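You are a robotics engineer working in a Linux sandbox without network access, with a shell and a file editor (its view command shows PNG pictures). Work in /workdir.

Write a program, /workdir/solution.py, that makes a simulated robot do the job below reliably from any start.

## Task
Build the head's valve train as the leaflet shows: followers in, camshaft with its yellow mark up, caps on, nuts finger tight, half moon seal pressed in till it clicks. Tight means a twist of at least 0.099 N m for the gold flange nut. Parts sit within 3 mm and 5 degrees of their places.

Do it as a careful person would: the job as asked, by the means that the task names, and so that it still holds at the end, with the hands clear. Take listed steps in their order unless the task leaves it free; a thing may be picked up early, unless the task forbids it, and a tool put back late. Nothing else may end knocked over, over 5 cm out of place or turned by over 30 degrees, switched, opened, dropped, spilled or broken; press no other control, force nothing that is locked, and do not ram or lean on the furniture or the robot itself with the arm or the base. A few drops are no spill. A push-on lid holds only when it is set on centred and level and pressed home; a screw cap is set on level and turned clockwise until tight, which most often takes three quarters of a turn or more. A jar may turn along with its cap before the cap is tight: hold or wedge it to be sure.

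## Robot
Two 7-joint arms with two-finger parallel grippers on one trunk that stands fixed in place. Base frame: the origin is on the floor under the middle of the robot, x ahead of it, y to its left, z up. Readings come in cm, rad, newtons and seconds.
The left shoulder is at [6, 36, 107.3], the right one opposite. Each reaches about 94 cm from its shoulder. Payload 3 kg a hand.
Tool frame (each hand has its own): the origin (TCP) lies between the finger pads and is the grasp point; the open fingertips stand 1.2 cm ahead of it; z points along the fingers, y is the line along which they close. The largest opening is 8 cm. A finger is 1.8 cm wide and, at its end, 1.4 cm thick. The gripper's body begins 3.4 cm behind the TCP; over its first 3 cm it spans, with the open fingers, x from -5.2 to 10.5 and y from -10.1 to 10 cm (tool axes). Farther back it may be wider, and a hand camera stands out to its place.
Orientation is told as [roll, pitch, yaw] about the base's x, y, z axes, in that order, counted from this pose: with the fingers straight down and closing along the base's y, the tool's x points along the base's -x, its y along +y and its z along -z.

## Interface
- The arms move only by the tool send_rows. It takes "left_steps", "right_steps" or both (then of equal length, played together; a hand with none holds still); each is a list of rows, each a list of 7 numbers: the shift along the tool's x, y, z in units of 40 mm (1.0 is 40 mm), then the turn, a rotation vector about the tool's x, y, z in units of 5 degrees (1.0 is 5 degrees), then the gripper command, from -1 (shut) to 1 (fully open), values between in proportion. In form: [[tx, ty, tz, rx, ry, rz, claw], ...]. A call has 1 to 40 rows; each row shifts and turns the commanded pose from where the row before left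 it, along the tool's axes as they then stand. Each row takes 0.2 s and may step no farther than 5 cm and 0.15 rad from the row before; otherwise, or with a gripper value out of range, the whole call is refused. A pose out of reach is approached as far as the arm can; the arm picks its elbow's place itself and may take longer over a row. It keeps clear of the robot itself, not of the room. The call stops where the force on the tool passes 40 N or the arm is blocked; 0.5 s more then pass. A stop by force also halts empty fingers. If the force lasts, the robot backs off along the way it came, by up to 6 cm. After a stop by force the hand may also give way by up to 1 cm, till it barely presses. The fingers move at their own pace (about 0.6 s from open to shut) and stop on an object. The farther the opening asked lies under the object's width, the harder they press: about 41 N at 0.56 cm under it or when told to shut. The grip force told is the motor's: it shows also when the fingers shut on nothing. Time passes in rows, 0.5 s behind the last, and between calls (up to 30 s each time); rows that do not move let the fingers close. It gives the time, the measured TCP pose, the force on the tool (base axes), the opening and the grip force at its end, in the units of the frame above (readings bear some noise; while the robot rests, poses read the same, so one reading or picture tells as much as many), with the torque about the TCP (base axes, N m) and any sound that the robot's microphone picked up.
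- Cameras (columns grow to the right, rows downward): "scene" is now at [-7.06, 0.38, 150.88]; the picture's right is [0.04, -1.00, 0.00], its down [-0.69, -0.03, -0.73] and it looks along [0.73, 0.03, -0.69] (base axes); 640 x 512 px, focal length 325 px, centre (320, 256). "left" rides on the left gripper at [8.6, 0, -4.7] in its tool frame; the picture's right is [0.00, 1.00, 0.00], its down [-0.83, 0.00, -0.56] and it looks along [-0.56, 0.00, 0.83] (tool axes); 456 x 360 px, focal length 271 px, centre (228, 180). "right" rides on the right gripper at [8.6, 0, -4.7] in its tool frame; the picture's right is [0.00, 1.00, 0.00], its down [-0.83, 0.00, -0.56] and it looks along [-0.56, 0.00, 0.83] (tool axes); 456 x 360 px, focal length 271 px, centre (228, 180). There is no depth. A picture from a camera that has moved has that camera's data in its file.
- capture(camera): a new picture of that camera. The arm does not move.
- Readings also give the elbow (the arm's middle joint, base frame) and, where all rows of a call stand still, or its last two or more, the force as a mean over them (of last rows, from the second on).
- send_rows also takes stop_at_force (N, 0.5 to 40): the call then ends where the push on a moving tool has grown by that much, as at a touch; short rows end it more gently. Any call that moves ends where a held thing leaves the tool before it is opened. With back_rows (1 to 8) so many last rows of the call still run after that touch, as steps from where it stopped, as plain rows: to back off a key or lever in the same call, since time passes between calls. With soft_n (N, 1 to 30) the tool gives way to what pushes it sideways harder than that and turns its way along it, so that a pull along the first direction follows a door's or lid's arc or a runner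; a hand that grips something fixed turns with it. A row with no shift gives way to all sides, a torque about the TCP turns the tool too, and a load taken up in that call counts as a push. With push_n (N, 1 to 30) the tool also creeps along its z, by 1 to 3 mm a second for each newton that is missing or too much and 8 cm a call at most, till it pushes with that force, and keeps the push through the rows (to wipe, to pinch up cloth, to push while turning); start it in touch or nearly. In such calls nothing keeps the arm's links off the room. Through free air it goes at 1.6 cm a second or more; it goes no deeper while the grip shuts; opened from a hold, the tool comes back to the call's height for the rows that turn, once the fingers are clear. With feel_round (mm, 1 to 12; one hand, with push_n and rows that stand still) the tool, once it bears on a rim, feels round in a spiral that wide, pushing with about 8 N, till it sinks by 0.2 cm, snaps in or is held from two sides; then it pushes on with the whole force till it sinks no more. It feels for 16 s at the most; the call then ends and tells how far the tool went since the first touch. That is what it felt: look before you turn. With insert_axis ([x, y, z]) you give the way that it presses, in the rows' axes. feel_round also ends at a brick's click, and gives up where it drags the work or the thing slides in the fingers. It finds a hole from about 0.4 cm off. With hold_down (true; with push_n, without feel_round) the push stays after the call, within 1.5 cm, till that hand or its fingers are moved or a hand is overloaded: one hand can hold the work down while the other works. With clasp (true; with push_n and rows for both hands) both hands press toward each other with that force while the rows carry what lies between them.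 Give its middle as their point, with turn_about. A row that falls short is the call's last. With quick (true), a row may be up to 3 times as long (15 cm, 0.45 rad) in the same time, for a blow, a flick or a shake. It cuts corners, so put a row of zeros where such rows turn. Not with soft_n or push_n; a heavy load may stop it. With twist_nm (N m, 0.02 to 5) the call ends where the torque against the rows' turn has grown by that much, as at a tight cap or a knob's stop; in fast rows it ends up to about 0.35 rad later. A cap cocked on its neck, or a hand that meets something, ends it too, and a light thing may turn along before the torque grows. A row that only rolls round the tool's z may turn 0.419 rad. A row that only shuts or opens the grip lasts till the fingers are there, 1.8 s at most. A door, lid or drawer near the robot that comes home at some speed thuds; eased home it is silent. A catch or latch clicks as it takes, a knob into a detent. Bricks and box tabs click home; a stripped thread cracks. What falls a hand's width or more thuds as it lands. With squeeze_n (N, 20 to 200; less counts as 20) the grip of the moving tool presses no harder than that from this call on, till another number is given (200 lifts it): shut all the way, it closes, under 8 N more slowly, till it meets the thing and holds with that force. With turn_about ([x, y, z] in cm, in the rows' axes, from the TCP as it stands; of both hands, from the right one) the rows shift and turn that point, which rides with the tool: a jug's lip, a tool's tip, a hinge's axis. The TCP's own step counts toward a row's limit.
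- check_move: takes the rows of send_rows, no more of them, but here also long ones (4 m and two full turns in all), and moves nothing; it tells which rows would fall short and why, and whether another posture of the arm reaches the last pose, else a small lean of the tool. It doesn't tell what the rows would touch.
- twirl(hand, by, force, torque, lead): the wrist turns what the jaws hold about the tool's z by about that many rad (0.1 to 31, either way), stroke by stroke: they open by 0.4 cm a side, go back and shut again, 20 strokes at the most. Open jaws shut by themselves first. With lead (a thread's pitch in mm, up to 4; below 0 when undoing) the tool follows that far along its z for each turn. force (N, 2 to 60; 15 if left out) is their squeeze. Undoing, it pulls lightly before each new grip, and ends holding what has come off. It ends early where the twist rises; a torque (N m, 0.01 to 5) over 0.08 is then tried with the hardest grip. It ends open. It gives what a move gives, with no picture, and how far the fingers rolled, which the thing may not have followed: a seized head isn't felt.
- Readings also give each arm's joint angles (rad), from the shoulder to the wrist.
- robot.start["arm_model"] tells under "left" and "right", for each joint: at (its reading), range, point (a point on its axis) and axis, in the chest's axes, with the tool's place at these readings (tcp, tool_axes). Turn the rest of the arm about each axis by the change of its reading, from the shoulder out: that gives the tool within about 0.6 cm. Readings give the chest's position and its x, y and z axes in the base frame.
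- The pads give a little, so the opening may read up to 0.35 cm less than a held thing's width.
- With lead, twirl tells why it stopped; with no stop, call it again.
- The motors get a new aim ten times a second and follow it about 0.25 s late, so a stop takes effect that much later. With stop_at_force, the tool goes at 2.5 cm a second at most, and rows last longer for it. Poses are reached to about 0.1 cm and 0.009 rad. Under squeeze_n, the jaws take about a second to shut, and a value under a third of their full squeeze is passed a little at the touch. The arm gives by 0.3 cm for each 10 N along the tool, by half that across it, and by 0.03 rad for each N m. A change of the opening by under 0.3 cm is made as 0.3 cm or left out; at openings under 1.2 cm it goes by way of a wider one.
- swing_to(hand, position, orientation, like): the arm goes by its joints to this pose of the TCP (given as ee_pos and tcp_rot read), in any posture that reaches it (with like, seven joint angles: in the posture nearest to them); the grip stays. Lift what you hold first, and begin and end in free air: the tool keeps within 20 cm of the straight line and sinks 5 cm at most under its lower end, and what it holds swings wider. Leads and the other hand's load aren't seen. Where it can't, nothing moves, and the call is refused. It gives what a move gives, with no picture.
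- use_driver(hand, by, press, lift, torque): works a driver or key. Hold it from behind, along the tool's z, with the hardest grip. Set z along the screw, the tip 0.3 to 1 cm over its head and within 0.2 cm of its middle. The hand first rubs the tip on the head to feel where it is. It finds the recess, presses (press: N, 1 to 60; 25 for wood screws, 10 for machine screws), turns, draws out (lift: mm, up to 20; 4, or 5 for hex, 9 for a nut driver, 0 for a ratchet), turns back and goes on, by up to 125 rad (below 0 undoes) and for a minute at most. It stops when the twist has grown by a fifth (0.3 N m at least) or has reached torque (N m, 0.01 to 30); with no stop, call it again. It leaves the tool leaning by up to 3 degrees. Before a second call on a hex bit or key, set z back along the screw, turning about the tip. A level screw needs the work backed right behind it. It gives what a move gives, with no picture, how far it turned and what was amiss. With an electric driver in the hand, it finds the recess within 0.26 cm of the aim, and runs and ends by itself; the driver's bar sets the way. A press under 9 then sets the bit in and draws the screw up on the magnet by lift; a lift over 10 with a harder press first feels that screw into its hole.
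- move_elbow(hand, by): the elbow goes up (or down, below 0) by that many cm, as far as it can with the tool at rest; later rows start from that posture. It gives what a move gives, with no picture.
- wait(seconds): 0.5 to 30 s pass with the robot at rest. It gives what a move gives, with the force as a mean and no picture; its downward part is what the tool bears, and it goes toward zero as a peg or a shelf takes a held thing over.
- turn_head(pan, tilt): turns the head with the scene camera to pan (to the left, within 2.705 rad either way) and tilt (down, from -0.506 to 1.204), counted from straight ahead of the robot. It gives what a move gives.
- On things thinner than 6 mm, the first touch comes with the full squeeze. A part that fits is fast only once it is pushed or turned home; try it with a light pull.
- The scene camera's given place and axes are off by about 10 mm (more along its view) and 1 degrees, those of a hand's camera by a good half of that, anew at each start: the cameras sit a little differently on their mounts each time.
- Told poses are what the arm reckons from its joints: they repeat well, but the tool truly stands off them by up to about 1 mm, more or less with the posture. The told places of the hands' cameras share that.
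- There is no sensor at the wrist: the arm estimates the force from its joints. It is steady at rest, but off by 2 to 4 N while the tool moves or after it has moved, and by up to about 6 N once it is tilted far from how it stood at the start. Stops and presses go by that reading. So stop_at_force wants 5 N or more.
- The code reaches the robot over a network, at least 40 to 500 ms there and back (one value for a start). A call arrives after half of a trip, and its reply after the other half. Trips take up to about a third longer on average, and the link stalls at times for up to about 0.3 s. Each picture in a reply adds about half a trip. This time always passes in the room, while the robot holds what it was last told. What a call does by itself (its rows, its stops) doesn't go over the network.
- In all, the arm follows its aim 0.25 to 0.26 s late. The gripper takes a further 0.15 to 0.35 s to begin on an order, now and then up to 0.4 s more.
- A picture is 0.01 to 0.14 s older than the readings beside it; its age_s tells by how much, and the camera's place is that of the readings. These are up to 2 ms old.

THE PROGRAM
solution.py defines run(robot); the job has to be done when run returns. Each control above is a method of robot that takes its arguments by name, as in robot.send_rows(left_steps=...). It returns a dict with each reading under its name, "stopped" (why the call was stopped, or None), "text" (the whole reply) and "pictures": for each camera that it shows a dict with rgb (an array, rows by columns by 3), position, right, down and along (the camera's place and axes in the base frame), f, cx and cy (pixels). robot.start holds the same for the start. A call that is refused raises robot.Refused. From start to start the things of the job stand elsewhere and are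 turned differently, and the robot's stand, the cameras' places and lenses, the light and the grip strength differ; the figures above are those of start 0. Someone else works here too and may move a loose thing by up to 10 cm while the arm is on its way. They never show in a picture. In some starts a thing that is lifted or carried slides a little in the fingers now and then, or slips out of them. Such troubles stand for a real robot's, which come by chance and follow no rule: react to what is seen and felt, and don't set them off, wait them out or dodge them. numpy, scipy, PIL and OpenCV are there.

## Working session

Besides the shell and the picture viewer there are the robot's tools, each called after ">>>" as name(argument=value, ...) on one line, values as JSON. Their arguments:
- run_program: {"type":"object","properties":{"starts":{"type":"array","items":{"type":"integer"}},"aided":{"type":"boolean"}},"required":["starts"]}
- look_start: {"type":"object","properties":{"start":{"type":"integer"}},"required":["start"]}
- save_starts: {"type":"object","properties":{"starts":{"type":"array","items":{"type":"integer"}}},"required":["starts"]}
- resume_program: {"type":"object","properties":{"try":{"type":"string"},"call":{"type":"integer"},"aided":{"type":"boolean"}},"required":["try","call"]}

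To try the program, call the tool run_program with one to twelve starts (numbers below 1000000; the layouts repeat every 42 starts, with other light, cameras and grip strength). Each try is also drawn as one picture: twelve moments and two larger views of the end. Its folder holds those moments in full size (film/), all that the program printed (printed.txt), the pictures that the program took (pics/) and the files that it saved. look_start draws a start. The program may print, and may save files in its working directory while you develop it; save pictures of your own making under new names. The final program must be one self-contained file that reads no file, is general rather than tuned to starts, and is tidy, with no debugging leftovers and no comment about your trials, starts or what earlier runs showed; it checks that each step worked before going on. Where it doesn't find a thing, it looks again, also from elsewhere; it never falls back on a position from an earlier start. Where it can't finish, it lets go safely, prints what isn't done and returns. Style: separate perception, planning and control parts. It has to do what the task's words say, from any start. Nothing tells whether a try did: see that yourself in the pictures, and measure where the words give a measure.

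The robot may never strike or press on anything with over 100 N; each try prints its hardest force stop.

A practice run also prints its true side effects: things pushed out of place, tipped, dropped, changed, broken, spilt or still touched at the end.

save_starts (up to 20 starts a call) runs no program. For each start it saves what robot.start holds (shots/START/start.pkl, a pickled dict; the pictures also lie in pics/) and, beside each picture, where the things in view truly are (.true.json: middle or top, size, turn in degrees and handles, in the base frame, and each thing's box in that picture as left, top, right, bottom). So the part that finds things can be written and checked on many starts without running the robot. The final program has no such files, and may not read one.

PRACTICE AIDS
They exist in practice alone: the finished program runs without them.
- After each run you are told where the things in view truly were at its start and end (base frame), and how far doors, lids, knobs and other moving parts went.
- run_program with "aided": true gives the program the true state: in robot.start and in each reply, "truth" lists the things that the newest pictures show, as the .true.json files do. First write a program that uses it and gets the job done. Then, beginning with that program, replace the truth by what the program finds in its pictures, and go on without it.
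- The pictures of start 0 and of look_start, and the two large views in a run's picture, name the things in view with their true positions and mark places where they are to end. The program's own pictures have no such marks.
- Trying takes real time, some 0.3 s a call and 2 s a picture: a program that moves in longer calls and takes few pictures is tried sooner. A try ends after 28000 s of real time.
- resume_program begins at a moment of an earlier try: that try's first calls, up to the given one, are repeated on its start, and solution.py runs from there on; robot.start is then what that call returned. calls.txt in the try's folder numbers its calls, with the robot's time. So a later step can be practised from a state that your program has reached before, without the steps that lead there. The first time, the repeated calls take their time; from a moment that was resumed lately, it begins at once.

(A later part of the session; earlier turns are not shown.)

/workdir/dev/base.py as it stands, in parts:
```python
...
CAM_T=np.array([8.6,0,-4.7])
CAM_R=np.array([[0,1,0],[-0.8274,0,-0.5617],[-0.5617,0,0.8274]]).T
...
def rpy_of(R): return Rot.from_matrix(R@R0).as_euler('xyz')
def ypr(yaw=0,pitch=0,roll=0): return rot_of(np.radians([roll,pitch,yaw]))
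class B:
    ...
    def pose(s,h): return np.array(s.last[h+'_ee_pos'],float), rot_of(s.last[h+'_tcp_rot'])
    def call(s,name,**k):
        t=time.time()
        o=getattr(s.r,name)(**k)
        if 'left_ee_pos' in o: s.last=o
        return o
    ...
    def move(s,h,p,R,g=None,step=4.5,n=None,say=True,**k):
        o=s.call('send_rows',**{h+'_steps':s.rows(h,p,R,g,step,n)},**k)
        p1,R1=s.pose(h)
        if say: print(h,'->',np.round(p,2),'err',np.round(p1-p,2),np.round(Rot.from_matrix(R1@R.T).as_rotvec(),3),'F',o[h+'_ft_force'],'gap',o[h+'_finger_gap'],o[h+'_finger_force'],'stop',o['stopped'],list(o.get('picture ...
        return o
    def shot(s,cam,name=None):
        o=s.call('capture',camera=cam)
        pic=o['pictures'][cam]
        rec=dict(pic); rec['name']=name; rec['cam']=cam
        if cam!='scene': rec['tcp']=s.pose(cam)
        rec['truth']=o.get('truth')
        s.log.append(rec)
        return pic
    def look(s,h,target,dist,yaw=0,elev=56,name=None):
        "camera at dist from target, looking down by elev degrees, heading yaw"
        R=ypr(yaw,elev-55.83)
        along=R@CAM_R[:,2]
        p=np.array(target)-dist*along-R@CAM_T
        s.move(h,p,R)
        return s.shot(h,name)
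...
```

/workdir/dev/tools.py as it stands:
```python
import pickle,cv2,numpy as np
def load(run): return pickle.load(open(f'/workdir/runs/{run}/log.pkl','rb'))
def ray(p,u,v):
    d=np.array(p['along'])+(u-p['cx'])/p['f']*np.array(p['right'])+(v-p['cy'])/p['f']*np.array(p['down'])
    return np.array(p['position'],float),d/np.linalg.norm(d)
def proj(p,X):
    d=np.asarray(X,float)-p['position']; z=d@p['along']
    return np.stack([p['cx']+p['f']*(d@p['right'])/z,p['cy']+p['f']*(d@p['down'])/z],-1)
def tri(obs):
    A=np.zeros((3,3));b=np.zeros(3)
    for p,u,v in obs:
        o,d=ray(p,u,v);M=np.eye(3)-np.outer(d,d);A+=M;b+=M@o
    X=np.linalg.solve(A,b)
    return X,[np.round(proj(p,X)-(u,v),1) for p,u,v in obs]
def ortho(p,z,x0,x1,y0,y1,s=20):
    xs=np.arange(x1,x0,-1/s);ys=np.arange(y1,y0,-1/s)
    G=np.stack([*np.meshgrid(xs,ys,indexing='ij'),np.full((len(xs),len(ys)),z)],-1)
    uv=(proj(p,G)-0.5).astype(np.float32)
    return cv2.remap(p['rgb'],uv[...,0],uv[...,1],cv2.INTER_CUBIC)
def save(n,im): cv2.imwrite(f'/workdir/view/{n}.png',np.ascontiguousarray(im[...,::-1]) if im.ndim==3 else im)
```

View /workdir/view/a.png

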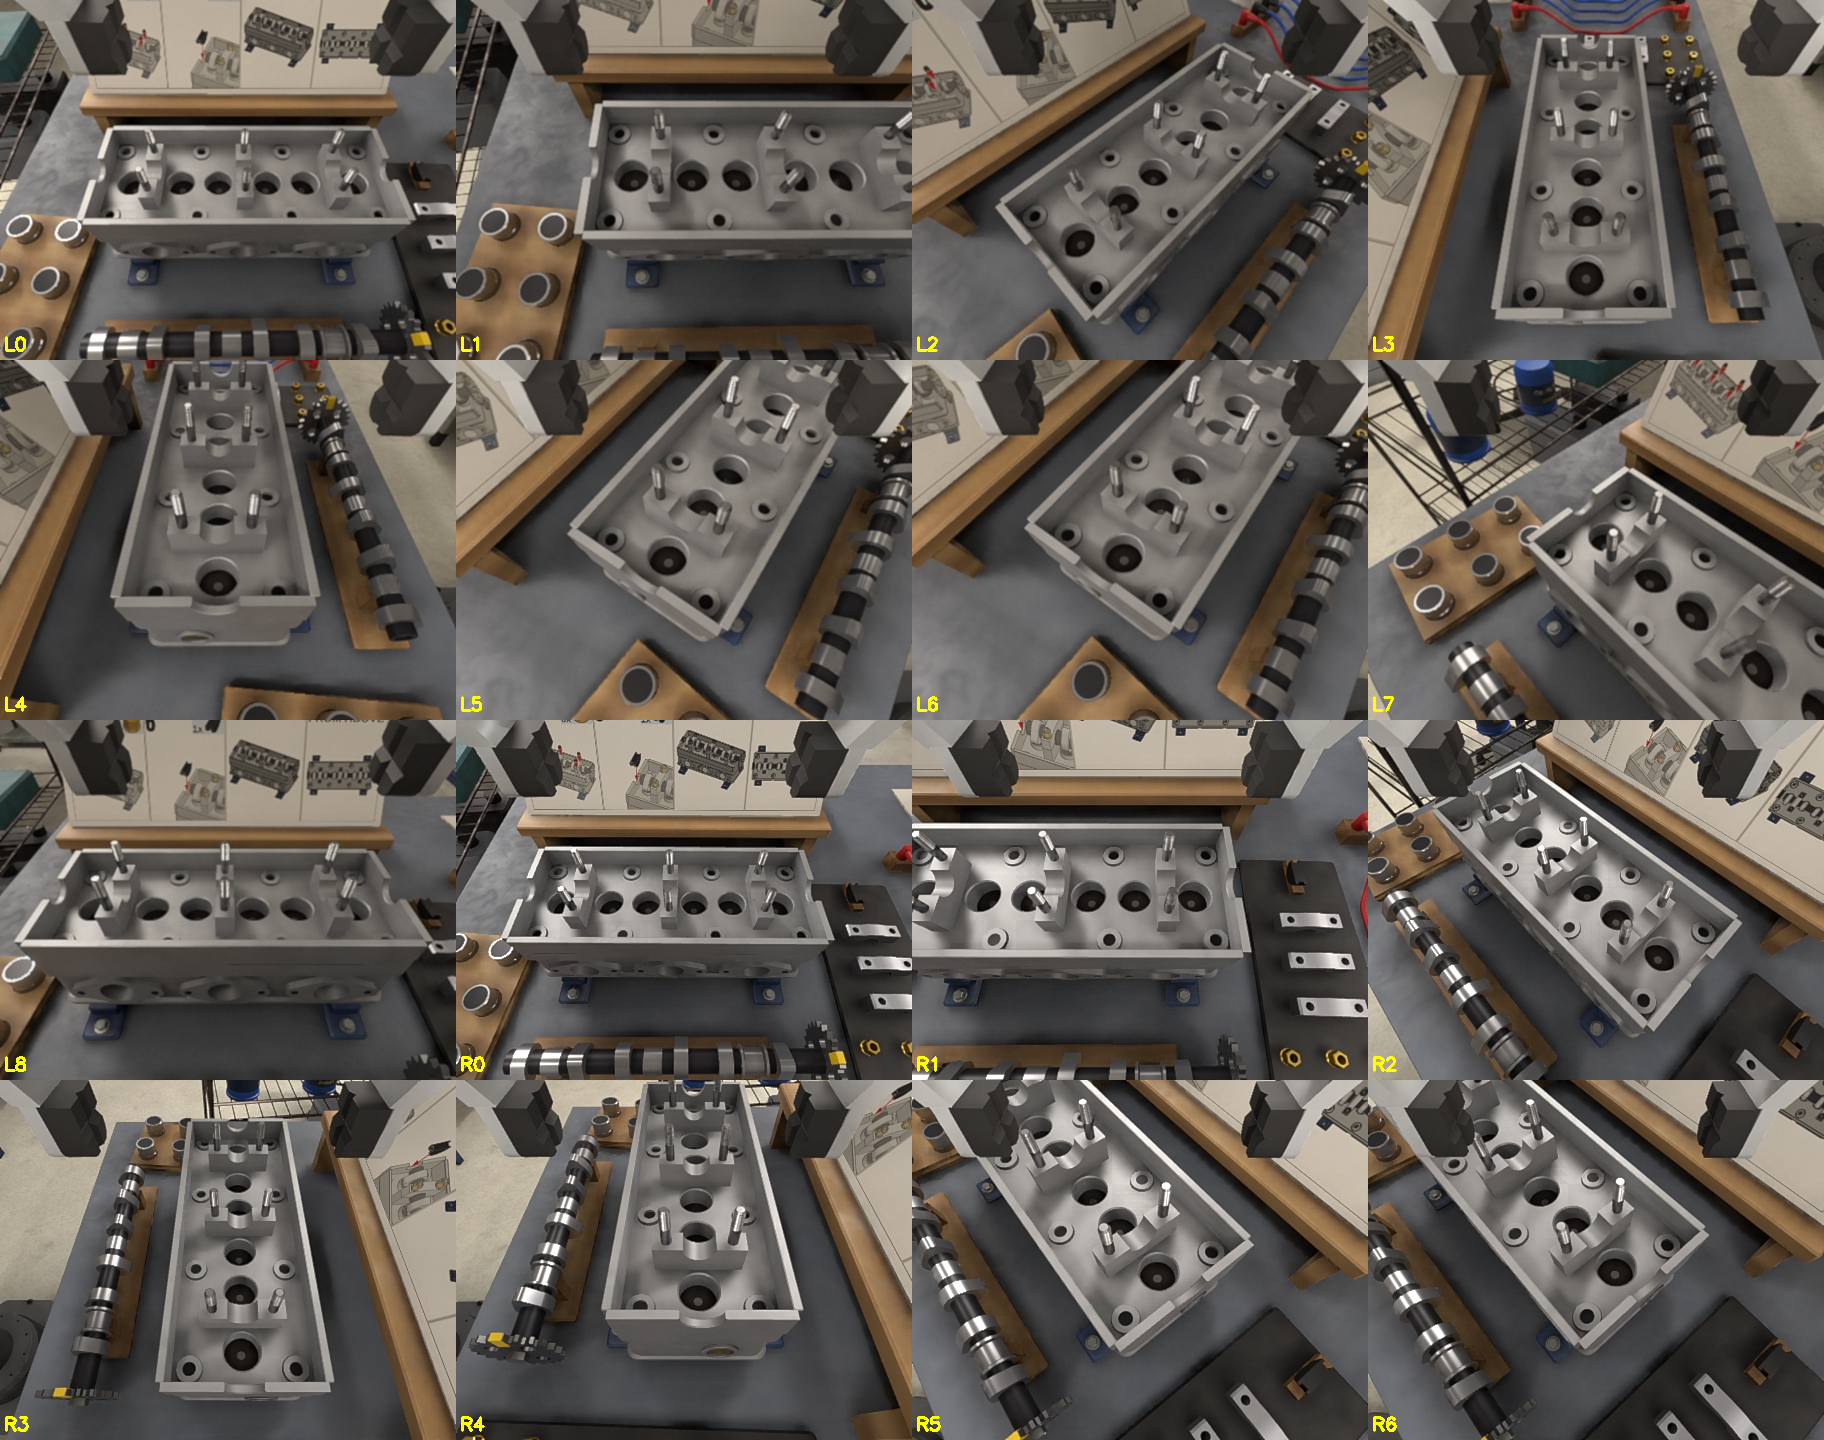

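View /workdir/view/b.png

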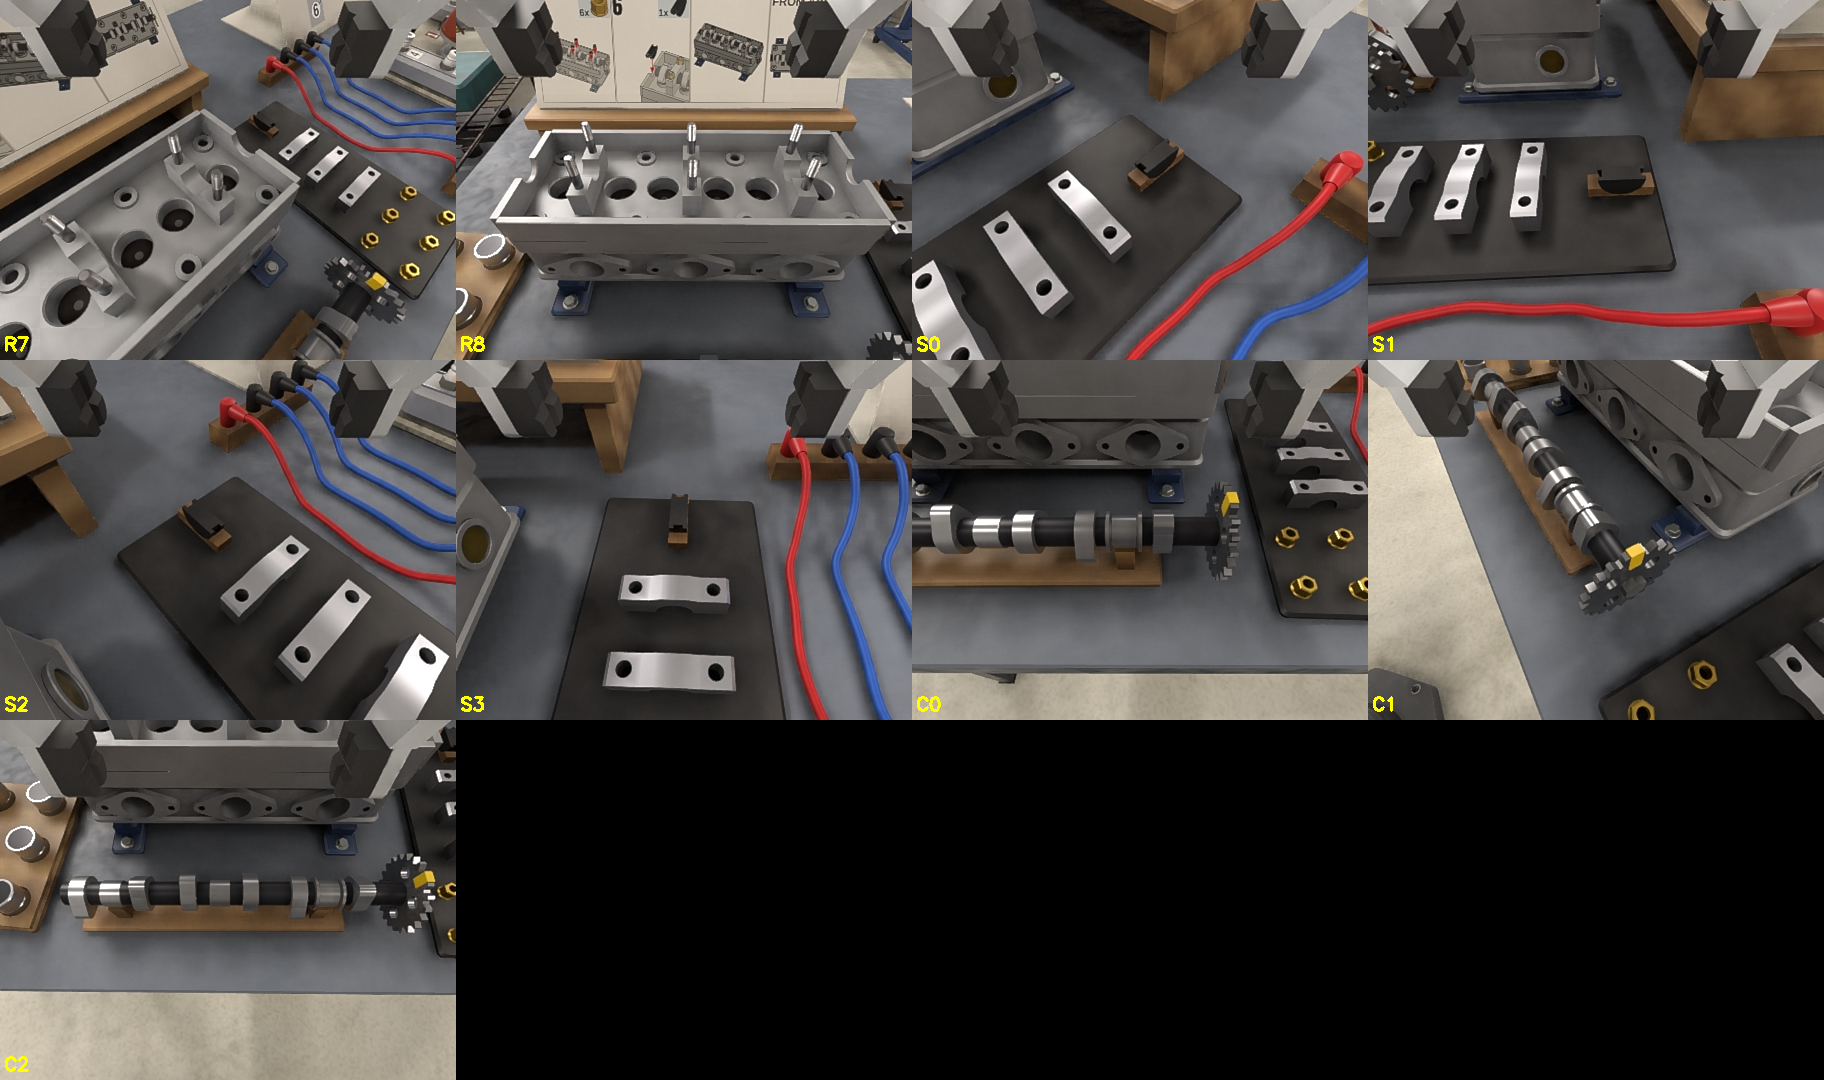

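```bash
cd /workdir; cat > /tmp/t.py <<'E'
import sys; sys.path.insert(0,'/workdir/dev')
from tools import *
np.set_printoptions(precision=2,suppress=True)
L=load('006_start0'); N={p['name']:p for p in L}
def M(x,y,b=0):
    i=(y//360+4*b)*4+x//456
    return (L[int(i)],456-x%456,360-y%360)
def T(n,*pts): 
    X,r=tri([M(*p) for p in pts]); print(n,X,np.round(np.abs(r).max(),1))
T('far1',(126,152),(1530,293),(619,134),(1035,216),(1626,501))
T('near1',(1640,293),(609,220),(1096,288),(706,601))
T('far2',(201,152),(1541,190),(713,134),(1110,158),(1704,557))
T('near2',(1632,190),(719,220),(1172,213),(1641,630))
T('far4',(785,873),(295,1368),(1206,855),(1711,922),(1211,1252))
T('near4',(189,1368),(1216,940),(1644,1000),(1125,1317))
T('far3',(711,873),(285,1268),(1113,855),(1630,874))
T('near3',(196,1268),(1109,940),(1569,927),(1060,1233))
T('bore1',(1585,276),(632,176),(217,579),(1078,241))
T('bore6',(241,1354),(1193,896),(1659,955),(697,1291))
T('studfar1',(148,133),(659,116),(176,493),(658,470),(1657,496))
T('studnear1',(655,170),(256,493),(1612,534))
T('studfar2',(245,133),(784,115),(188,407),(1556,112),(1157,105))
T('studnear2',(245,171),(246,407),(1615,112),(1199,136))
T('cornerNL',(84,221),(585,234),(1671,318),(318,601))
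T('cornerFL',(111,128),(603,103),(1493,316),(112,601))
T('cornerNR',(831,941),(160,1386),(1249,955),(604,1312))
T('cornerFR',(806,848),(329,1386),(1227,825),(802,1312))
T('ledgeL',(80,101),(554,76),(1622,437))
T('ledgeR',(830,828),(1266,800),(207,78,1))
T('leafBL',(94,90),(1642,422),(576,50))
T('footL',(142,275),(642,278),(1552,628))
E
python3 /tmp/t.py
```

```text
far1 [83.8  12.43 81.66] 7.1
near1 [74.74 12.5  81.91] 6.6
far2 [83.7   3.22 81.79] 6.7
near2 [75.04  3.16 81.64] 9.0
far4 [ 83.58 -14.36  82.32] 7.1
near4 [ 75.06 -14.37  82.1 ] 3.1
far3 [83.66 -5.37 81.86] 2.2
near3 [75.07 -5.42 81.98] 2.9
bore1 [79.16 11.15 80.85] 6.0
bore6 [ 79.2  -13.02  81.41] 5.1
studfar1 [81.74  7.95 87.19] 6.3
studnear1 [76.9   7.99 87.38] 10.0
studfar2 [81.62 -1.62 87.12] 4.2
studnear2 [76.55 -1.35 87.27] 3.2
cornerNL [73.14 14.02 83.75] 12.7
cornerFL [85.62 14.07 83.65] 9.9
cornerNR [ 73.35 -15.92  84.28] 3.5
cornerFR [ 85.05 -16.06  84.63] 3.4
ledgeL [91.74 19.8  82.17] 4.8
ledgeR [ 90.53 -21.23  82.69] 2.8
leafBL [90.49 16.13 85.89] 2.8
footL [71.57 10.49 72.8 ] 2.0
```

```bash
cd /workdir; cat > /tmp/t.py <<'E'
import sys; sys.path.insert(0,'/workdir/dev')
from tools import *
L=load('006_start0'); N={p['name']:p for p in L}
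def C(n,x0,y0,w,h,s): return cv2.resize(np.ascontiguousarray(N[n]['rgb'][::-1,::-1][y0:y0+h,x0:x0+w]),None,fx=s,fy=s,interpolation=cv2.INTER_CUBIC)
save('a',np.hstack([C('R4',135,90,230,200,4),C('R5',130,85,230,200,4)]))
E
python3 /tmp/t.py
```

```text
(no output)
```

View /workdir/view/a.png

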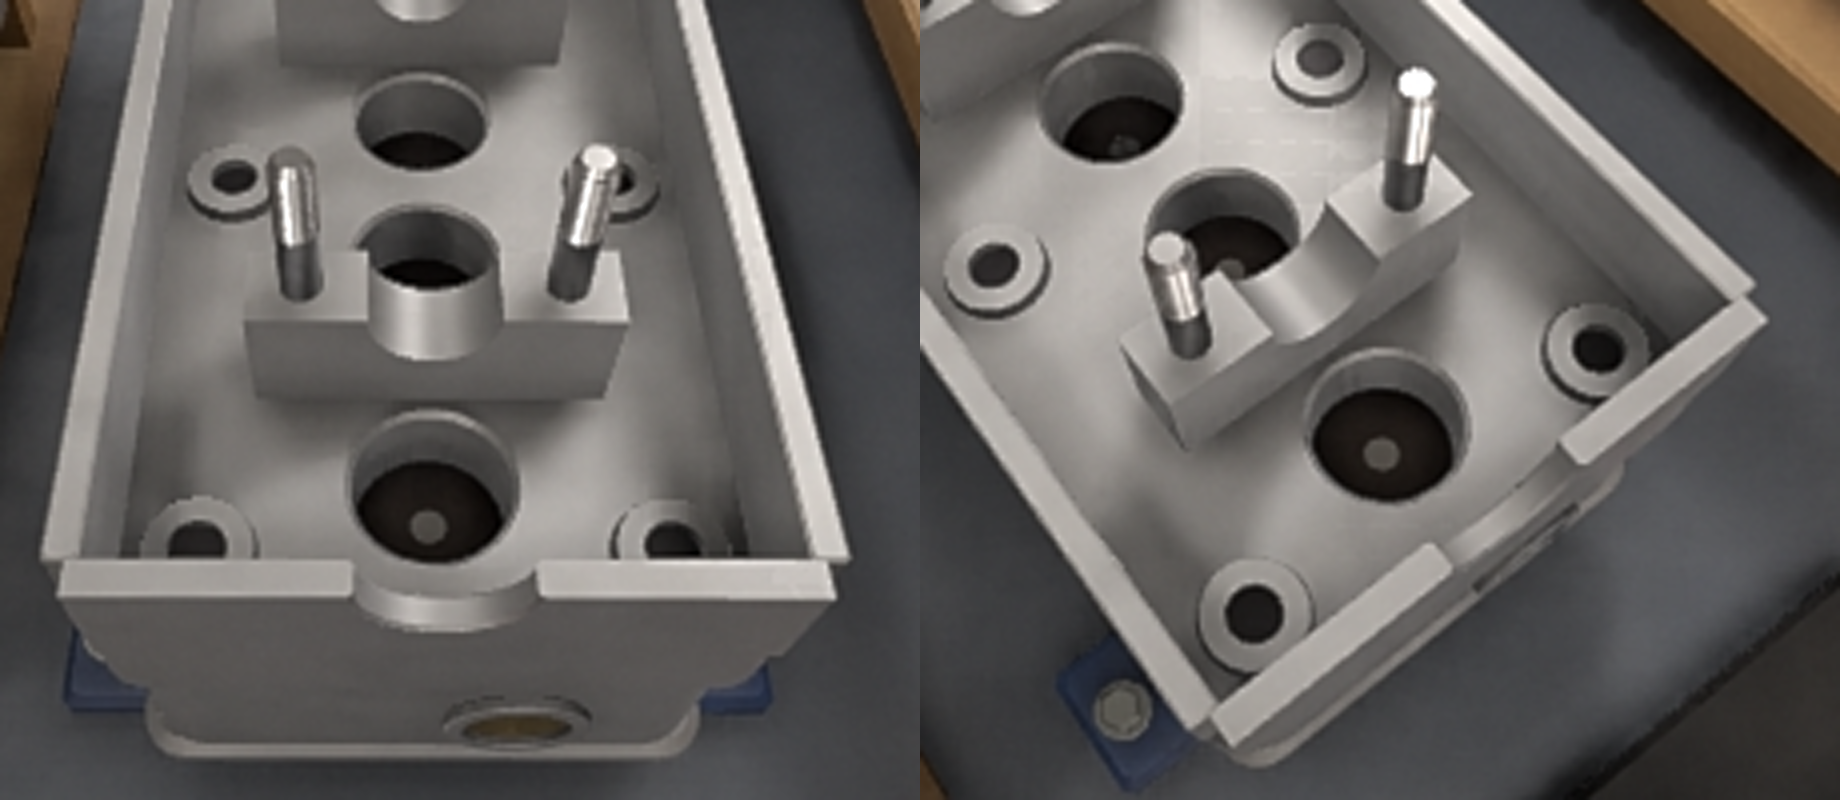

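```bash
cd /workdir; cat > dev/ba0.py <<'E'
import sys; sys.path.insert(0,'/workdir/dev')
from tools import *
from base import *
from scipy.optimize import least_squares
from scipy.ndimage import map_coordinates
np.set_printoptions(precision=3,suppress=True,linewidth=150)
L=[p for p in load('006_start0') if p['name'][0] in 'LR']
H=np.array([[79.35+x,-1+y,82.0] for x in (4.3,-4.3) for y in (13.4,4.3,-4.3,-13.4)])
def blobs(p):
    g=cv2.cvtColor(p['rgb'],cv2.COLOR_RGB2GRAY).astype(np.float32)
    out=[]
    for k,X in enumerate(H):
        c=proj(p,X)
        if not(12<c[0]<444 and 12<c[1]<348): continue
        J=np.stack([proj(p,X+[.1,0,0])-c,proj(p,X+[0,.1,0])-c],1)*10
        # rectified patch
        s=20; a=np.arange(-44,45)/s
        G=np.stack(np.meshgrid(a,a,indexing='ij'),-1)
        uv=proj(p,np.concatenate([G+X[:2],np.full(G.shape[:2]+(1,),X[2])],-1))-.5
        P=map_coordinates(g,[uv[...,1],uv[...,0]],order=1,mode='nearest').astype(np.float32)
        r=np.hypot(*np.meshgrid(np.arange(-16,17),np.arange(-16,17)))/s
        T=np.clip((r-.5)*10+.5,0,1).astype(np.float32)
        m=cv2.matchTemplate(P,T,cv2.TM_CCOEFF_NORMED); i,j=np.unravel_index(m.argmax(),m.shape)
        if m.max()<.8: continue
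        C=X+[(i-28)/s,(j-28)/s,0]
        th=np.linspace(0,2*np.pi,32,endpoint=False); D=np.stack([np.cos(th),np.sin(th),0*th],-1)
        for it in range(3):
            rr=np.linspace(.25,.8,23)
            uv=proj(p,C+rr[None,:,None]*D[:,None])-.5
            V=map_coordinates(g,[uv[...,1],uv[...,0]],order=1); d=np.clip(np.diff(V,axis=1),0,None)**2
            e=(d*(rr[1:]+rr[:-1])/2).sum(1)/(d.sum(1)+1e-6)
            A=np.c_[D[:,:2],np.ones(32)]; sol=np.linalg.lstsq(A,e,rcond=None)[0]; C=C+[sol[0],sol[1],0]
        res=np.std(e-A@sol)
        if res<.025: out.append((k,proj(p,C),sol[2],res))
    return out
obs=[(i,k,uv) for i,p in enumerate(L) for k,uv,r,res in blobs(p)]
print(len(obs),[ (p['name'],len(blobs(p))) for p in L], np.median([r for p in L for k,uv,r,res in blobs(p)]))
def corr(p,m,dv=np.zeros(6)):
    R=np.stack([p['right'],p['down'],p['along']],1)
    R2=Rot.from_rotvec(dv[3:]).as_matrix()@R@Rot.from_rotvec(m[3:6]).as_matrix()
    q=dict(p);q['position']=p['position']+R@m[:3]+dv[:3];q['right'],q['down'],q['along']=R2.T;q['f']=p['f']*(1+m[6]);return q
def fit(lens,free):
    def f(x):
        X=x[:24].reshape(8,3);m={'left':x[24:32].copy(),'right':x[32:40].copy()};dv=x[40:].reshape(-1,6)
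        if not lens:
            for v in m.values(): v[6:]=0
        Q=[corr(p,m[p['cam']],dv[i]*free) for i,p in enumerate(L)]
        r=[]
        for i,k,uv in obs:
            u=proj(Q[i],X[k])-(228,180); u=u*(1+m[L[i]['cam']][7]*(u@u)/270.6**2)+(228,180); r.append((u-uv)/.15)
        return np.r_[np.ravel(r),(dv/[.04,.04,.04,.001,.001,.001]).ravel(),x[[30,31,38,39]]*1]
    x=least_squares(f,np.r_[H.ravel(),np.zeros(16+6*len(L))],loss='soft_l1').x
    r=f(x)[:2*len(obs)]*.15
    print('lens',lens,'free',free,'rms',r.std(),np.median(abs(r)));print(x[24:32],x[32:40]);print(x[:24].reshape(8,3))
    if free: print(x[40:].reshape(-1,6)*[1,1,1,100,100,100])
    return x
if __name__=='__main__':
    fit(0,0);fit(1,0);x=fit(0,1);fit(1,1)
    Q={p['name']:corr(p,np.r_[x[24:30] if p['cam']=='left' else x[32:38],0],x[40:].reshape(-1,6)[i]) for i,p in enumerate(L)}
    for p in load('006_start0'):
        if p['name'] not in Q: Q[p['name']]=corr(p,np.r_[x[32:38],0])
    pickle.dump(Q,open('/workdir/dev/Q.pkl','wb'))
E
python3 dev/ba0.py
```

```text
51 [('L0', 3), ('L1', 1), ('L2', 5), ('L3', 5), ('L4', 1), ('L5', 2), ('L6', 3), ('L7', 2), ('L8', 2), ('R0', 0), ('R1', 5), ('R2', 4), ('R3', 5), ('R4', 2), ('R5', 3), ('R6', 4), ('R7', 2), ('R8', 2)] 0.5007382600087804
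lens 0 free 0 rms 0.24741405405378017 0.09820593201030192
[ 0.721  0.129  1.009  0.003 -0.001  0.002  0.    -0.   ] [-0.272 -0.073  0.456  0.001 -0.004 -0.004  0.     0.   ]
[[ 83.713  12.578  81.853]
 [ 83.699   3.759  81.819]
 [ 83.685  -5.745  81.809]
 [ 83.716 -14.576  81.761]
 [ 74.726  12.052  77.58 ]
 [ 75.386   3.762  81.816]
 [ 75.378  -5.72   81.805]
 [ 75.343 -14.554  81.779]]
lens 1 free 0 rms 0.23420740338382479 0.08837375619209809
[ 0.696  0.133  0.907  0.003  0.     0.002  0.007 -0.013] [-0.253 -0.064  0.367  0.001 -0.005 -0.004  0.006 -0.008]
[[ 83.719  12.582  81.847]
 [ 83.692   3.762  81.828]
 [ 83.702  -5.747  81.789]
 [ 83.721 -14.567  81.755]
 [ 75.655  12.792  83.699]
 [ 75.393   3.76   81.824]
 [ 75.385  -5.725  81.82 ]
 [ 75.346 -14.546  81.799]]
lens 0 free 1 rms 0.04670098581240209 0.023000901808728713
[ 0.84   0.102  1.015  0.002 -0.005  0.003  0.    -0.   ] [-0.397 -0.197  0.511 -0.004  0.001 -0.003 -0.    -0.   ]
[[ 83.727  12.586  81.843]
 [ 83.695   3.771  81.834]
 [ 83.697  -5.769  81.802]
 [ 83.695 -14.587  81.767]
 [ 76.692  13.592  90.038]
 [ 75.389   3.776  81.809]
 [ 75.377  -5.749  81.797]
 [ 75.36  -14.577  81.762]]
[[ 0.002  0.015  0.002  0.028 -0.006  0.008]
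 [ 0.009  0.018  0.     0.022 -0.012  0.008]
 [ 0.003 -0.003  0.002  0.007 -0.003 -0.023]
 [-0.014  0.021 -0.018  0.025  0.025 -0.042]
 [ 0.005  0.006 -0.01   0.023 -0.007  0.006]
 [-0.032 -0.013 -0.001 -0.017  0.034 -0.024]
 [-0.008  0.     0.013 -0.008  0.007  0.021]
 [ 0.025 -0.008  0.012 -0.008 -0.038  0.001]
 [ 0.009  0.051  0.003  0.027 -0.015  0.063]
 [ 0.     0.    -0.     0.     0.     0.   ]
 [ 0.021 -0.017 -0.013 -0.025 -0.004 -0.014]
 [ 0.005 -0.012 -0.011 -0.068 -0.028  0.02 ]
 [-0.012 -0.029 -0.011 -0.034  0.026  0.078]
 [-0.015 -0.006 -0.    -0.002  0.016  0.014]
 [-0.008  0.015  0.007  0.029  0.012 -0.005]
 [-0.004  0.008 -0.002  0.021  0.013 -0.013]
 [ 0.014  0.003  0.033  0.001 -0.056 -0.024]
 [-0.003 -0.058 -0.002 -0.034  0.005 -0.063]]
lens 1 free 1 rms 0.046642161230373735 0.024802951266806872
[ 0.84   0.102  0.956  0.002 -0.005  0.003  0.002  0.   ] [-0.4   -0.195  0.55  -0.004  0.001 -0.003 -0.001 -0.   ]
[[ 83.732  12.588  81.835]
 [ 83.696   3.769  81.83 ]
 [ 83.697  -5.769  81.798]
 [ 83.694 -14.585  81.761]
 [ 72.835  10.617  65.497]
 [ 75.388   3.774  81.805]
 [ 75.377  -5.75   81.793]
 [ 75.361 -14.575  81.758]]
[[ 0.001  0.015  0.004  0.027 -0.006  0.005]
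 [ 0.009  0.017  0.     0.022 -0.012  0.008]
 [ 0.002 -0.003  0.004  0.006 -0.002 -0.02 ]
 [-0.013  0.02  -0.017  0.023  0.026 -0.042]
 [ 0.005  0.006 -0.009  0.021 -0.007  0.007]
 [-0.031 -0.013 -0.003 -0.016  0.035 -0.022]
 [-0.007  0.     0.011 -0.007  0.007  0.023]
 [ 0.026 -0.006  0.011 -0.007 -0.037 -0.002]
 [ 0.008  0.05   0.003  0.028 -0.013  0.062]
 [ 0.     0.     0.     0.    -0.     0.   ]
 [ 0.021 -0.018 -0.013 -0.025 -0.005 -0.009]
 [ 0.006 -0.012 -0.012 -0.069 -0.028  0.02 ]
 [-0.012 -0.03  -0.01  -0.034  0.025  0.077]
 [-0.015 -0.006 -0.    -0.002  0.016  0.014]
 [-0.009  0.015  0.009  0.03   0.012 -0.004]
 [-0.004  0.009 -0.001  0.02   0.012 -0.012]
 [ 0.013  0.005  0.034  0.002 -0.056 -0.024]
 [-0.001 -0.059 -0.002 -0.032  0.005 -0.066]]
```

```bash
cd /workdir; cat > /tmp/t.py <<'E'
import sys; sys.path.insert(0,'/workdir/dev')
from tools import *
np.set_printoptions(precision=2,suppress=True)
Q=pickle.load(open('dev/Q.pkl','rb'))
O=np.array([79.54,-1,0])
def A(x,y): return (Q['R4'],456-(135+x/4),360-(90+y/4))
def Bb(x,y): return (Q['R5'],456-(130+(x-920)/4),360-(85+y/4))
def T(n,a,b):
    X,r=tri([A(*a),Bb(*b)]); print(n,X-O,np.round(np.abs(r).max(),1))
T('ped top outer near',(245,320),(1173,402))
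T('ped top outer far',(629,322),(1472,193))
T('ped top inner far',(622,253),(1437,155))
T('ped bottom outer near',(257,397),(1187,448))
T('saddle near',(368,321),(1272,333))
T('saddle far',(503,321),(1378,259))
T('stud top near',(292,158),(1168,247))
T('stud top far',(599,159),(1414,82))
T('stud thread far',(581,238),(1408,155))
T('side wall near outer end',(41,557),(1197,731))
T('side wall near inner end',(78,557),(1215,710))
T('side wall far outer end',(849,560),(1756,284))
T('side wall far inner end',(814,560),(1735,301))
T('end wall near outer',(57,596),(1231,746))
T('end wall far outer',(836,599),(1768,319))
T('notch near outer',(351,596),(1452,568))
T('notch near inner',(352,561),(1434,543))
T('notch far outer',(541,597),(1577,465))
T('notch far inner',(537,561),(1560,441))
T('valve',(428,526),(1381,453))
T('bore6',(434,487),(1388,425))
T('bore5',(427,253),(1224,232))
T('bore4',(421,122),(1112,102))
ims=[ortho(Q[n],81.55,72,87,-17,15,25) for n in ('R1','L1')]
save('a',np.hstack([np.vstack(ims),np.vstack([ortho(Q[n],81.55,72,87,-17,15,25) for n in ('R3','L3')])]))
E
python3 /tmp/t.py
```

```text
ped top outer near [ -3.32 -10.33  84.13] 0.3
ped top outer far [  3.37 -10.3   84.03] 0.3
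ped top inner far [ 3.07 -9.59 84.91] 1.5
ped bottom outer near [ -3.33 -10.24  81.5 ] 0.5
saddle near [ -1.19 -10.28  84.01] 0.0
saddle far [  1.16 -10.29  84.04] 0.1
stud top near [-2.35 -9.51 87.22] 0.1
stud top far [ 2.41 -9.41 87.1 ] 0.2
stud thread far [ 2.38 -9.53 85.32] 0.3
side wall near outer end [ -6.03 -14.89  84.39] 0.2
side wall near inner end [ -5.62 -14.73  83.98] 0.8
side wall far outer end [  6.08 -14.78  84.06] 0.0
side wall far inner end [  5.54 -14.78  84.06] 0.0
end wall near outer [ -5.78 -15.35  84.05] 0.2
end wall far outer [  5.75 -15.38  84.02] 0.1
notch near outer [ -1.43 -15.33  84.02] 0.2
notch near inner [ -1.42 -14.86  84.21] 0.0
notch far outer [  1.42 -15.26  83.78] 0.0
notch far inner [  1.36 -14.81  84.1 ] 0.0
valve [ -0.02 -12.18  79.76] 0.1
bore6 [  0.02 -12.21  81.48] 0.0
bore5 [-0.02 -6.96 81.82] 0.6
bore4 [ 0.01 -2.67 81.48] 0.1
```

```bash
cd /workdir; cat > dev/e3.py <<'E'
def run(robot):
    b=B(robot)
    b.move('left',[55,30,108],ypr())
    b.move('right',[55,-12,100],ypr())
    b.look('left',[55,-12,103],36,-90,3,'y0')
    for yaw,g in ((90,1),(90,-0.5),(180,-0.5)):
        b.move('right',[55,-12,100],ypr(yaw),g); b.call('wait',seconds=1)
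        b.shot('left',f'y{yaw}_{g}'); b.log[-1]['other']=b.pose('right')
    b.move('right',[55,-12,100],ypr(90))
    b.move('right',[55,-12,100],ypr(0)); b.call('wait',seconds=1)
    b.shot('left','y0b'); b.log[-1]['other']=b.pose('right')
    for g in (0.5,0,-0.25,-0.6,-1,1):
        b.move('right',[55,-12,100],ypr(0),g); o=b.call('wait',seconds=0.5); print(o['right_finger_gap'])
        b.shot('right',f'g{g}')
    b.save()
E
cat dev/base.py dev/e3.py > solution.py
```

```text
(no output)
```

>>> run_program(starts=[0])

```text
start 0: the program ran to its end; ended at 46 s after 35 calls; force stops 0; side effects: none; picture: runs/007_start0/film.png
truly, at the start (base frame, cm): cam follower middle [65.1, 27.5, 74.3], turned -95.0 degrees; cam follower middle [64.6, 21.3, 74.3], turned -95.0 degrees; cam follower middle [71.1, 26.9, 74.3], turned -95.0 degrees; cam follower middle [70.5, 20.8, 74.3], turned -95.0 degrees; cam follower middle [77.1, 26.4, 74.3], turned -95.0 degrees; cam follower middle [76.5, 20.2, 74.3], turned -95.0 degrees; new camshaft middle [64.5, -1.0, 76.2], turned -90.0 degrees; cam cap middle [70.5, -27.6, 73.8], turned -2.0 degrees; cam cap middle [75.1, -27.8, 73.8], turned -2.0 degrees; cam cap middle [79.7, -27.9, 73.8], turned -2.0 degrees; gold flange nut middle [61.4, -22.9, 73.3], turned -92.0 degrees; gold flange nut middle [61.3, -27.4, 73.3], turned -92.0 degrees; gold flange nut middle [61.2, -31.9, 73.3], turned -92.0 degrees; gold flange nut middle [66.0, -23.0, 73.3], turned -92.0 degrees; gold flange nut middle [65.9, -27.5, 73.3], turned -92.0 degrees; gold flange nut middle [65.8, -32.0, 73.3], turned -92.0 degrees
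truly, at the end (base frame, cm): cam follower middle [65.1, 27.5, 74.3], turned -95.0 degrees; cam follower middle [64.6, 21.3, 74.3], turned -95.0 degrees; cam follower middle [71.1, 26.9, 74.3], turned -95.0 degrees; cam follower middle [70.5, 20.8, 74.3], turned -95.0 degrees; cam follower middle [77.1, 26.4, 74.3], turned -95.0 degrees; cam follower middle [76.5, 20.2, 74.3], turned -95.0 degrees; new camshaft middle [64.5, -1.0, 76.2], turned -90.0 degrees; cam cap middle [70.5, -27.6, 73.8], turned -2.0 degrees; cam cap middle [75.1, -27.8, 73.8], turned -2.0 degrees; cam cap middle [79.7, -27.9, 73.8], turned -2.0 degrees; gold flange nut middle [61.4, -22.9, 73.3], turned -92.0 degrees; gold flange nut middle [61.3, -27.4, 73.3], turned -92.0 degrees; gold flange nut middle [61.2, -31.9, 73.3], turned -92.0 degrees; gold flange nut middle [66.0, -23.0, 73.3], turned -92.0 degrees; gold flange nut middle [65.9, -27.5, 73.3], turned -92.0 degrees; gold flange nut middle [65.8, -32.0, 73.3], turned -92.0 degrees
left -> [ 55  30 108] err [-0.08  0.01 -0.03] [-0.002 -0.003 -0.   ] F [-1.3, 1.0, -1.2] gap 8.0 0.1 stop None [] t 1.6
right -> [ 55 -12 100] err [-0.02  0.   -0.03] [-0.002  0.001  0.002] F [-0.8, -0.6, -1.2] gap 8.0 0.0 stop None [] t 3.5
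left -> [ 55.    15.01 108.9 ] err [-0.02  0.01  0.03] [-0.003  0.001 -0.002] F [-0.7, 1.9, -0.5] gap 8.0 0.1 stop None [] t 6.8
right -> [ 55 -12 100] err [0.01 0.   0.02] [-0.002  0.002  0.   ] F [0.1, 0.1, -1.0] gap 8.0 0.0 stop None [] t 10.1
right -> [ 55 -12 100] err [0.   0.   0.02] [-0.001 -0.     0.001] F [0.1, 0.1, -0.9] gap 2.02 0.1 stop None [] t 13.5
right -> [ 55 -12 100] err [ 0.01 -0.02 -0.01] [-0.002 -0.004  0.006] F [0.3, -0.2, -1.9] gap 2.02 0.2 stop None [] t 18.5
right -> [ 55 -12 100] err [-0.02 -0.03  0.02] [ 0.009 -0.    -0.007] F [0.6, 0.2, -1.5] gap 2.02 0.0 stop None [] t 23.4
right -> [ 55 -12 100] err [-0.1  -0.04  0.  ] [-0.001 -0.     0.001] F [0.7, -0.7, -0.9] gap 2.02 0.0 stop None [] t 26.5
right -> [ 55 -12 100] err [ 0.07 -0.02  0.02] [-0.002  0.    -0.002] F [0.1, -0.8, -1.0] gap 6.01 0.1 stop None [] t 29.8
6.01
right -> [ 55 -12 100] err [-0.03  0.08 -0.01] [-0.002  0.    -0.002] F [0.6, -0.4, -1.1] gap 4.01 0.0 stop None [] t 32.6
4.01
right -> [ 55 -12 100] err [-0.01 -0.02 -0.01] [-0.002  0.    -0.002] F [0.8, 0.3, -0.8] gap 3.01 0.2 stop None [] t 35.4
3.01
right -> [ 55 -12 100] err [-0.01 -0.02 -0.01] [-0.002 -0.     0.007] F [0.6, 0.2, -0.5] gap 1.61 0.1 stop None [] t 38.4
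1.61
right -> [ 55 -12 100] err [0.03 0.01 0.01] [ 0.005 -0.    -0.002] F [-0.1, -1.0, -1.3] gap 0.0 30.6 stop None [] t 41.2
0.0
right -> [ 55 -12 100] err [0.03 0.01 0.01] [ 0.005 -0.    -0.002] F [-0.1, -1.0, -1.3] gap 7.99 0.0 stop None [] t 44.0
7.99
```

```bash
cd /workdir; cat > /tmp/t.py <<'E'
import sys; sys.path.insert(0,'/workdir/dev')
from tools import *
from base import *
L=load('007_start0'); N={p['name']:p for p in L}
def corr(p,m):
    R=np.stack([p['right'],p['down'],p['along']],1);R2=R@Rot.from_rotvec(m[3:6]).as_matrix()
    q=dict(p);q['position']=p['position']+R@m[:3];q['right'],q['down'],q['along']=R2.T;return q
ims=[]
for n,ax in (('y0b',0),('y90_1',1),('y180_-0.5',0)):
    p=corr(N[n],np.array([.84,.102,1.015,.002,-.005,.003])); t,R=N[n]['other']
    s=24; a=np.arange(-12,13,1/s); z=np.arange(-20,3,1/s)
    A,Z=np.meshgrid(a,z); G=t+A[...,None]*R[:,ax]+Z[...,None]*R[:,2]
    uv=(proj(p,G)-.5).astype(np.float32); im=cv2.remap(p['rgb'],uv[...,0],uv[...,1],cv2.INTER_CUBIC)
    for k in range(-12,13,2):
        cv2.line(im,((k+12)*s,im.shape[0]-8),((k+12)*s,im.shape[0]),(255,255,0)); cv2.putText(im,str(k),((k+12)*s-6,im.shape[0]-12),0,.4,(255,255,0))
    for k in range(-20,3,2):
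        cv2.line(im,(0,(k+20)*s),(8,(k+20)*s),(255,255,0)); cv2.putText(im,str(k),(10,(k+20)*s+4),0,.4,(255,255,0))
    cv2.circle(im,(12*s,20*s),2,(255,0,0),-1)
    ims.append(im)
top=np.hstack(ims)
bot=np.hstack([N[n]['rgb'][::-1,::-1][:130] for n in ('g0','g-0.6','g-1','g1')])[:,:top.shape[1]]
save('a',np.vstack([top,bot]))
E
python3 /tmp/t.py
```

```text
(no output)
```

View /workdir/view/a.png

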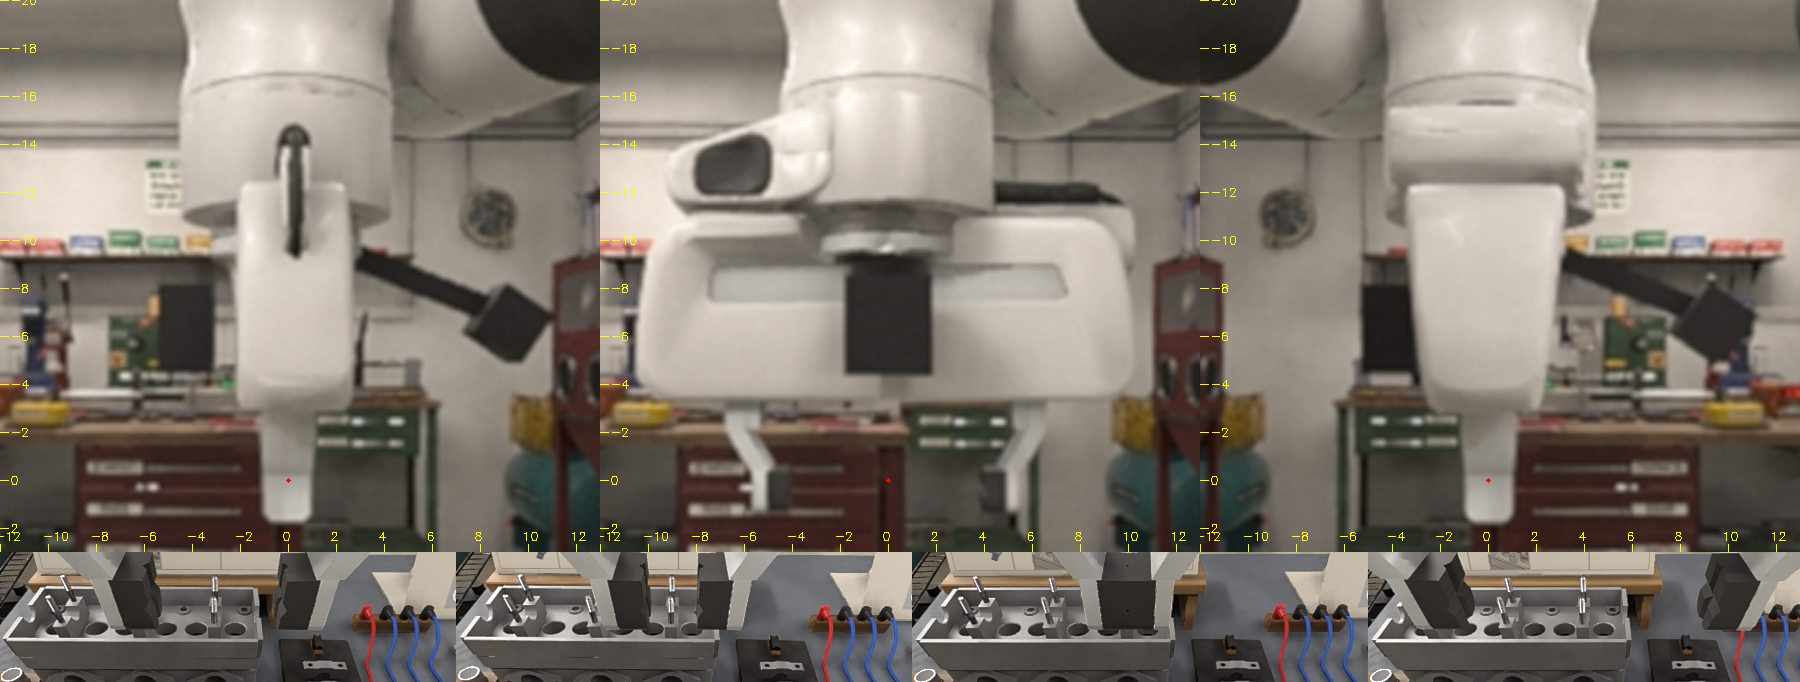

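```bash
cd /workdir; cat >> dev/base.py <<'E'
def G(gap): return gap/4-1
def wait(b,s=0.5): return b.call('wait',seconds=s)
def fine(b,h,p,R,g=None,tol=0.03,tries=3,**k):
    b.move(h,p,R,g,say=False,**k)
    for i in range(tries):
        wait(b); q,Q=b.pose(h); e=np.linalg.norm(q-p); a=np.linalg.norm(Rot.from_matrix(Q@R.T).as_rotvec())
        print('   fine',np.round(q-p,2),round(a,4))
        if e<tol and a<0.004: break
        if i<tries-1: b.move(h,p,R,say=False)
def st(b,h,t=''):
    o=b.last; print(t,o[h+'_ee_pos'],o[h+'_tcp_rot'],'F',o[h+'_ft_force'],'T',o[h+'_ft_torque'],'gap',o[h+'_finger_gap'],o[h+'_finger_force'],'stop',o['stopped'],{k:v for k,v in o.items() if not k.startswith(('left','right','chest','head')) and k not in ('text','pictures','truth','stopped')})
def grip(b,h,gap,**k):
    b.grip[h]=G(gap); b.call('send_rows',**{h+'_steps':[[0,0,0,0,0,0,G(gap)]]*2},**k); st(b,h,'grip')
def shift(b,h,d,n=None,**k):
    p,R=b.pose(h); d=np.array(d,float); n=n or int(max(1,np.ceil(np.linalg.norm(d)/4)))
    o=b.call('send_rows',**{h+'_steps':[[*map(float,R.T@d/n/4),0,0,0,b.grip[h]]]*n},**k); st(b,h,'shift'); return o
E
cat > dev/e4.py <<'E'
def run(robot):
    b=B(robot); h='left'
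    b.move('right',[50,-45,105],ypr())
    R=ypr(-90)
    for (fx,fy),by,off in (((76.5,20.2),12.15,0),((70.5,20.8),6.85,0.15),((64.6,21.3),2.65,0.3)):
        b.move(h,[fx,fy,93],R,G(4.6))
        b.move(h,[fx,fy,81],R); b.shot(h,'pre')
        fine(b,h,np.array([fx,fy,75.9]),R)
        pic=b.shot(h,'at'); C=np.stack([pic['right'],pic['down'],pic['along']],1)@CAM_R.T
        print('from pic',np.round(pic['position']-C@CAM_T,2),np.round(rpy_of(C),4),b.pose(h)[0],b.last[h+'_tcp_rot'])
        grip(b,h,0)
        b.shot(h,'held')
        shift(b,h,[0,0,17]); b.shot(h,'lifted')
        T=np.array([79.54+off,-1+by,0]); R2=R
        if by<3: T[0]-=0; 
        b.move(h,T+[0,0,93],R)
        fine(b,h,T+[0,0,85.2],R); b.shot(h,'over')
        shift(b,h,[0,0,-2.0],n=10,stop_at_force=8); wait(b); st(b,h)
        b.shot(h,'in')
        grip(b,h,3.8); wait(b,1); b.shot(h,'released')
        shift(b,h,[0,0,9]); b.shot(h,'after')
    b.save()
E
cat dev/base.py dev/e4.py > solution.py
```

```text
(no output)
```

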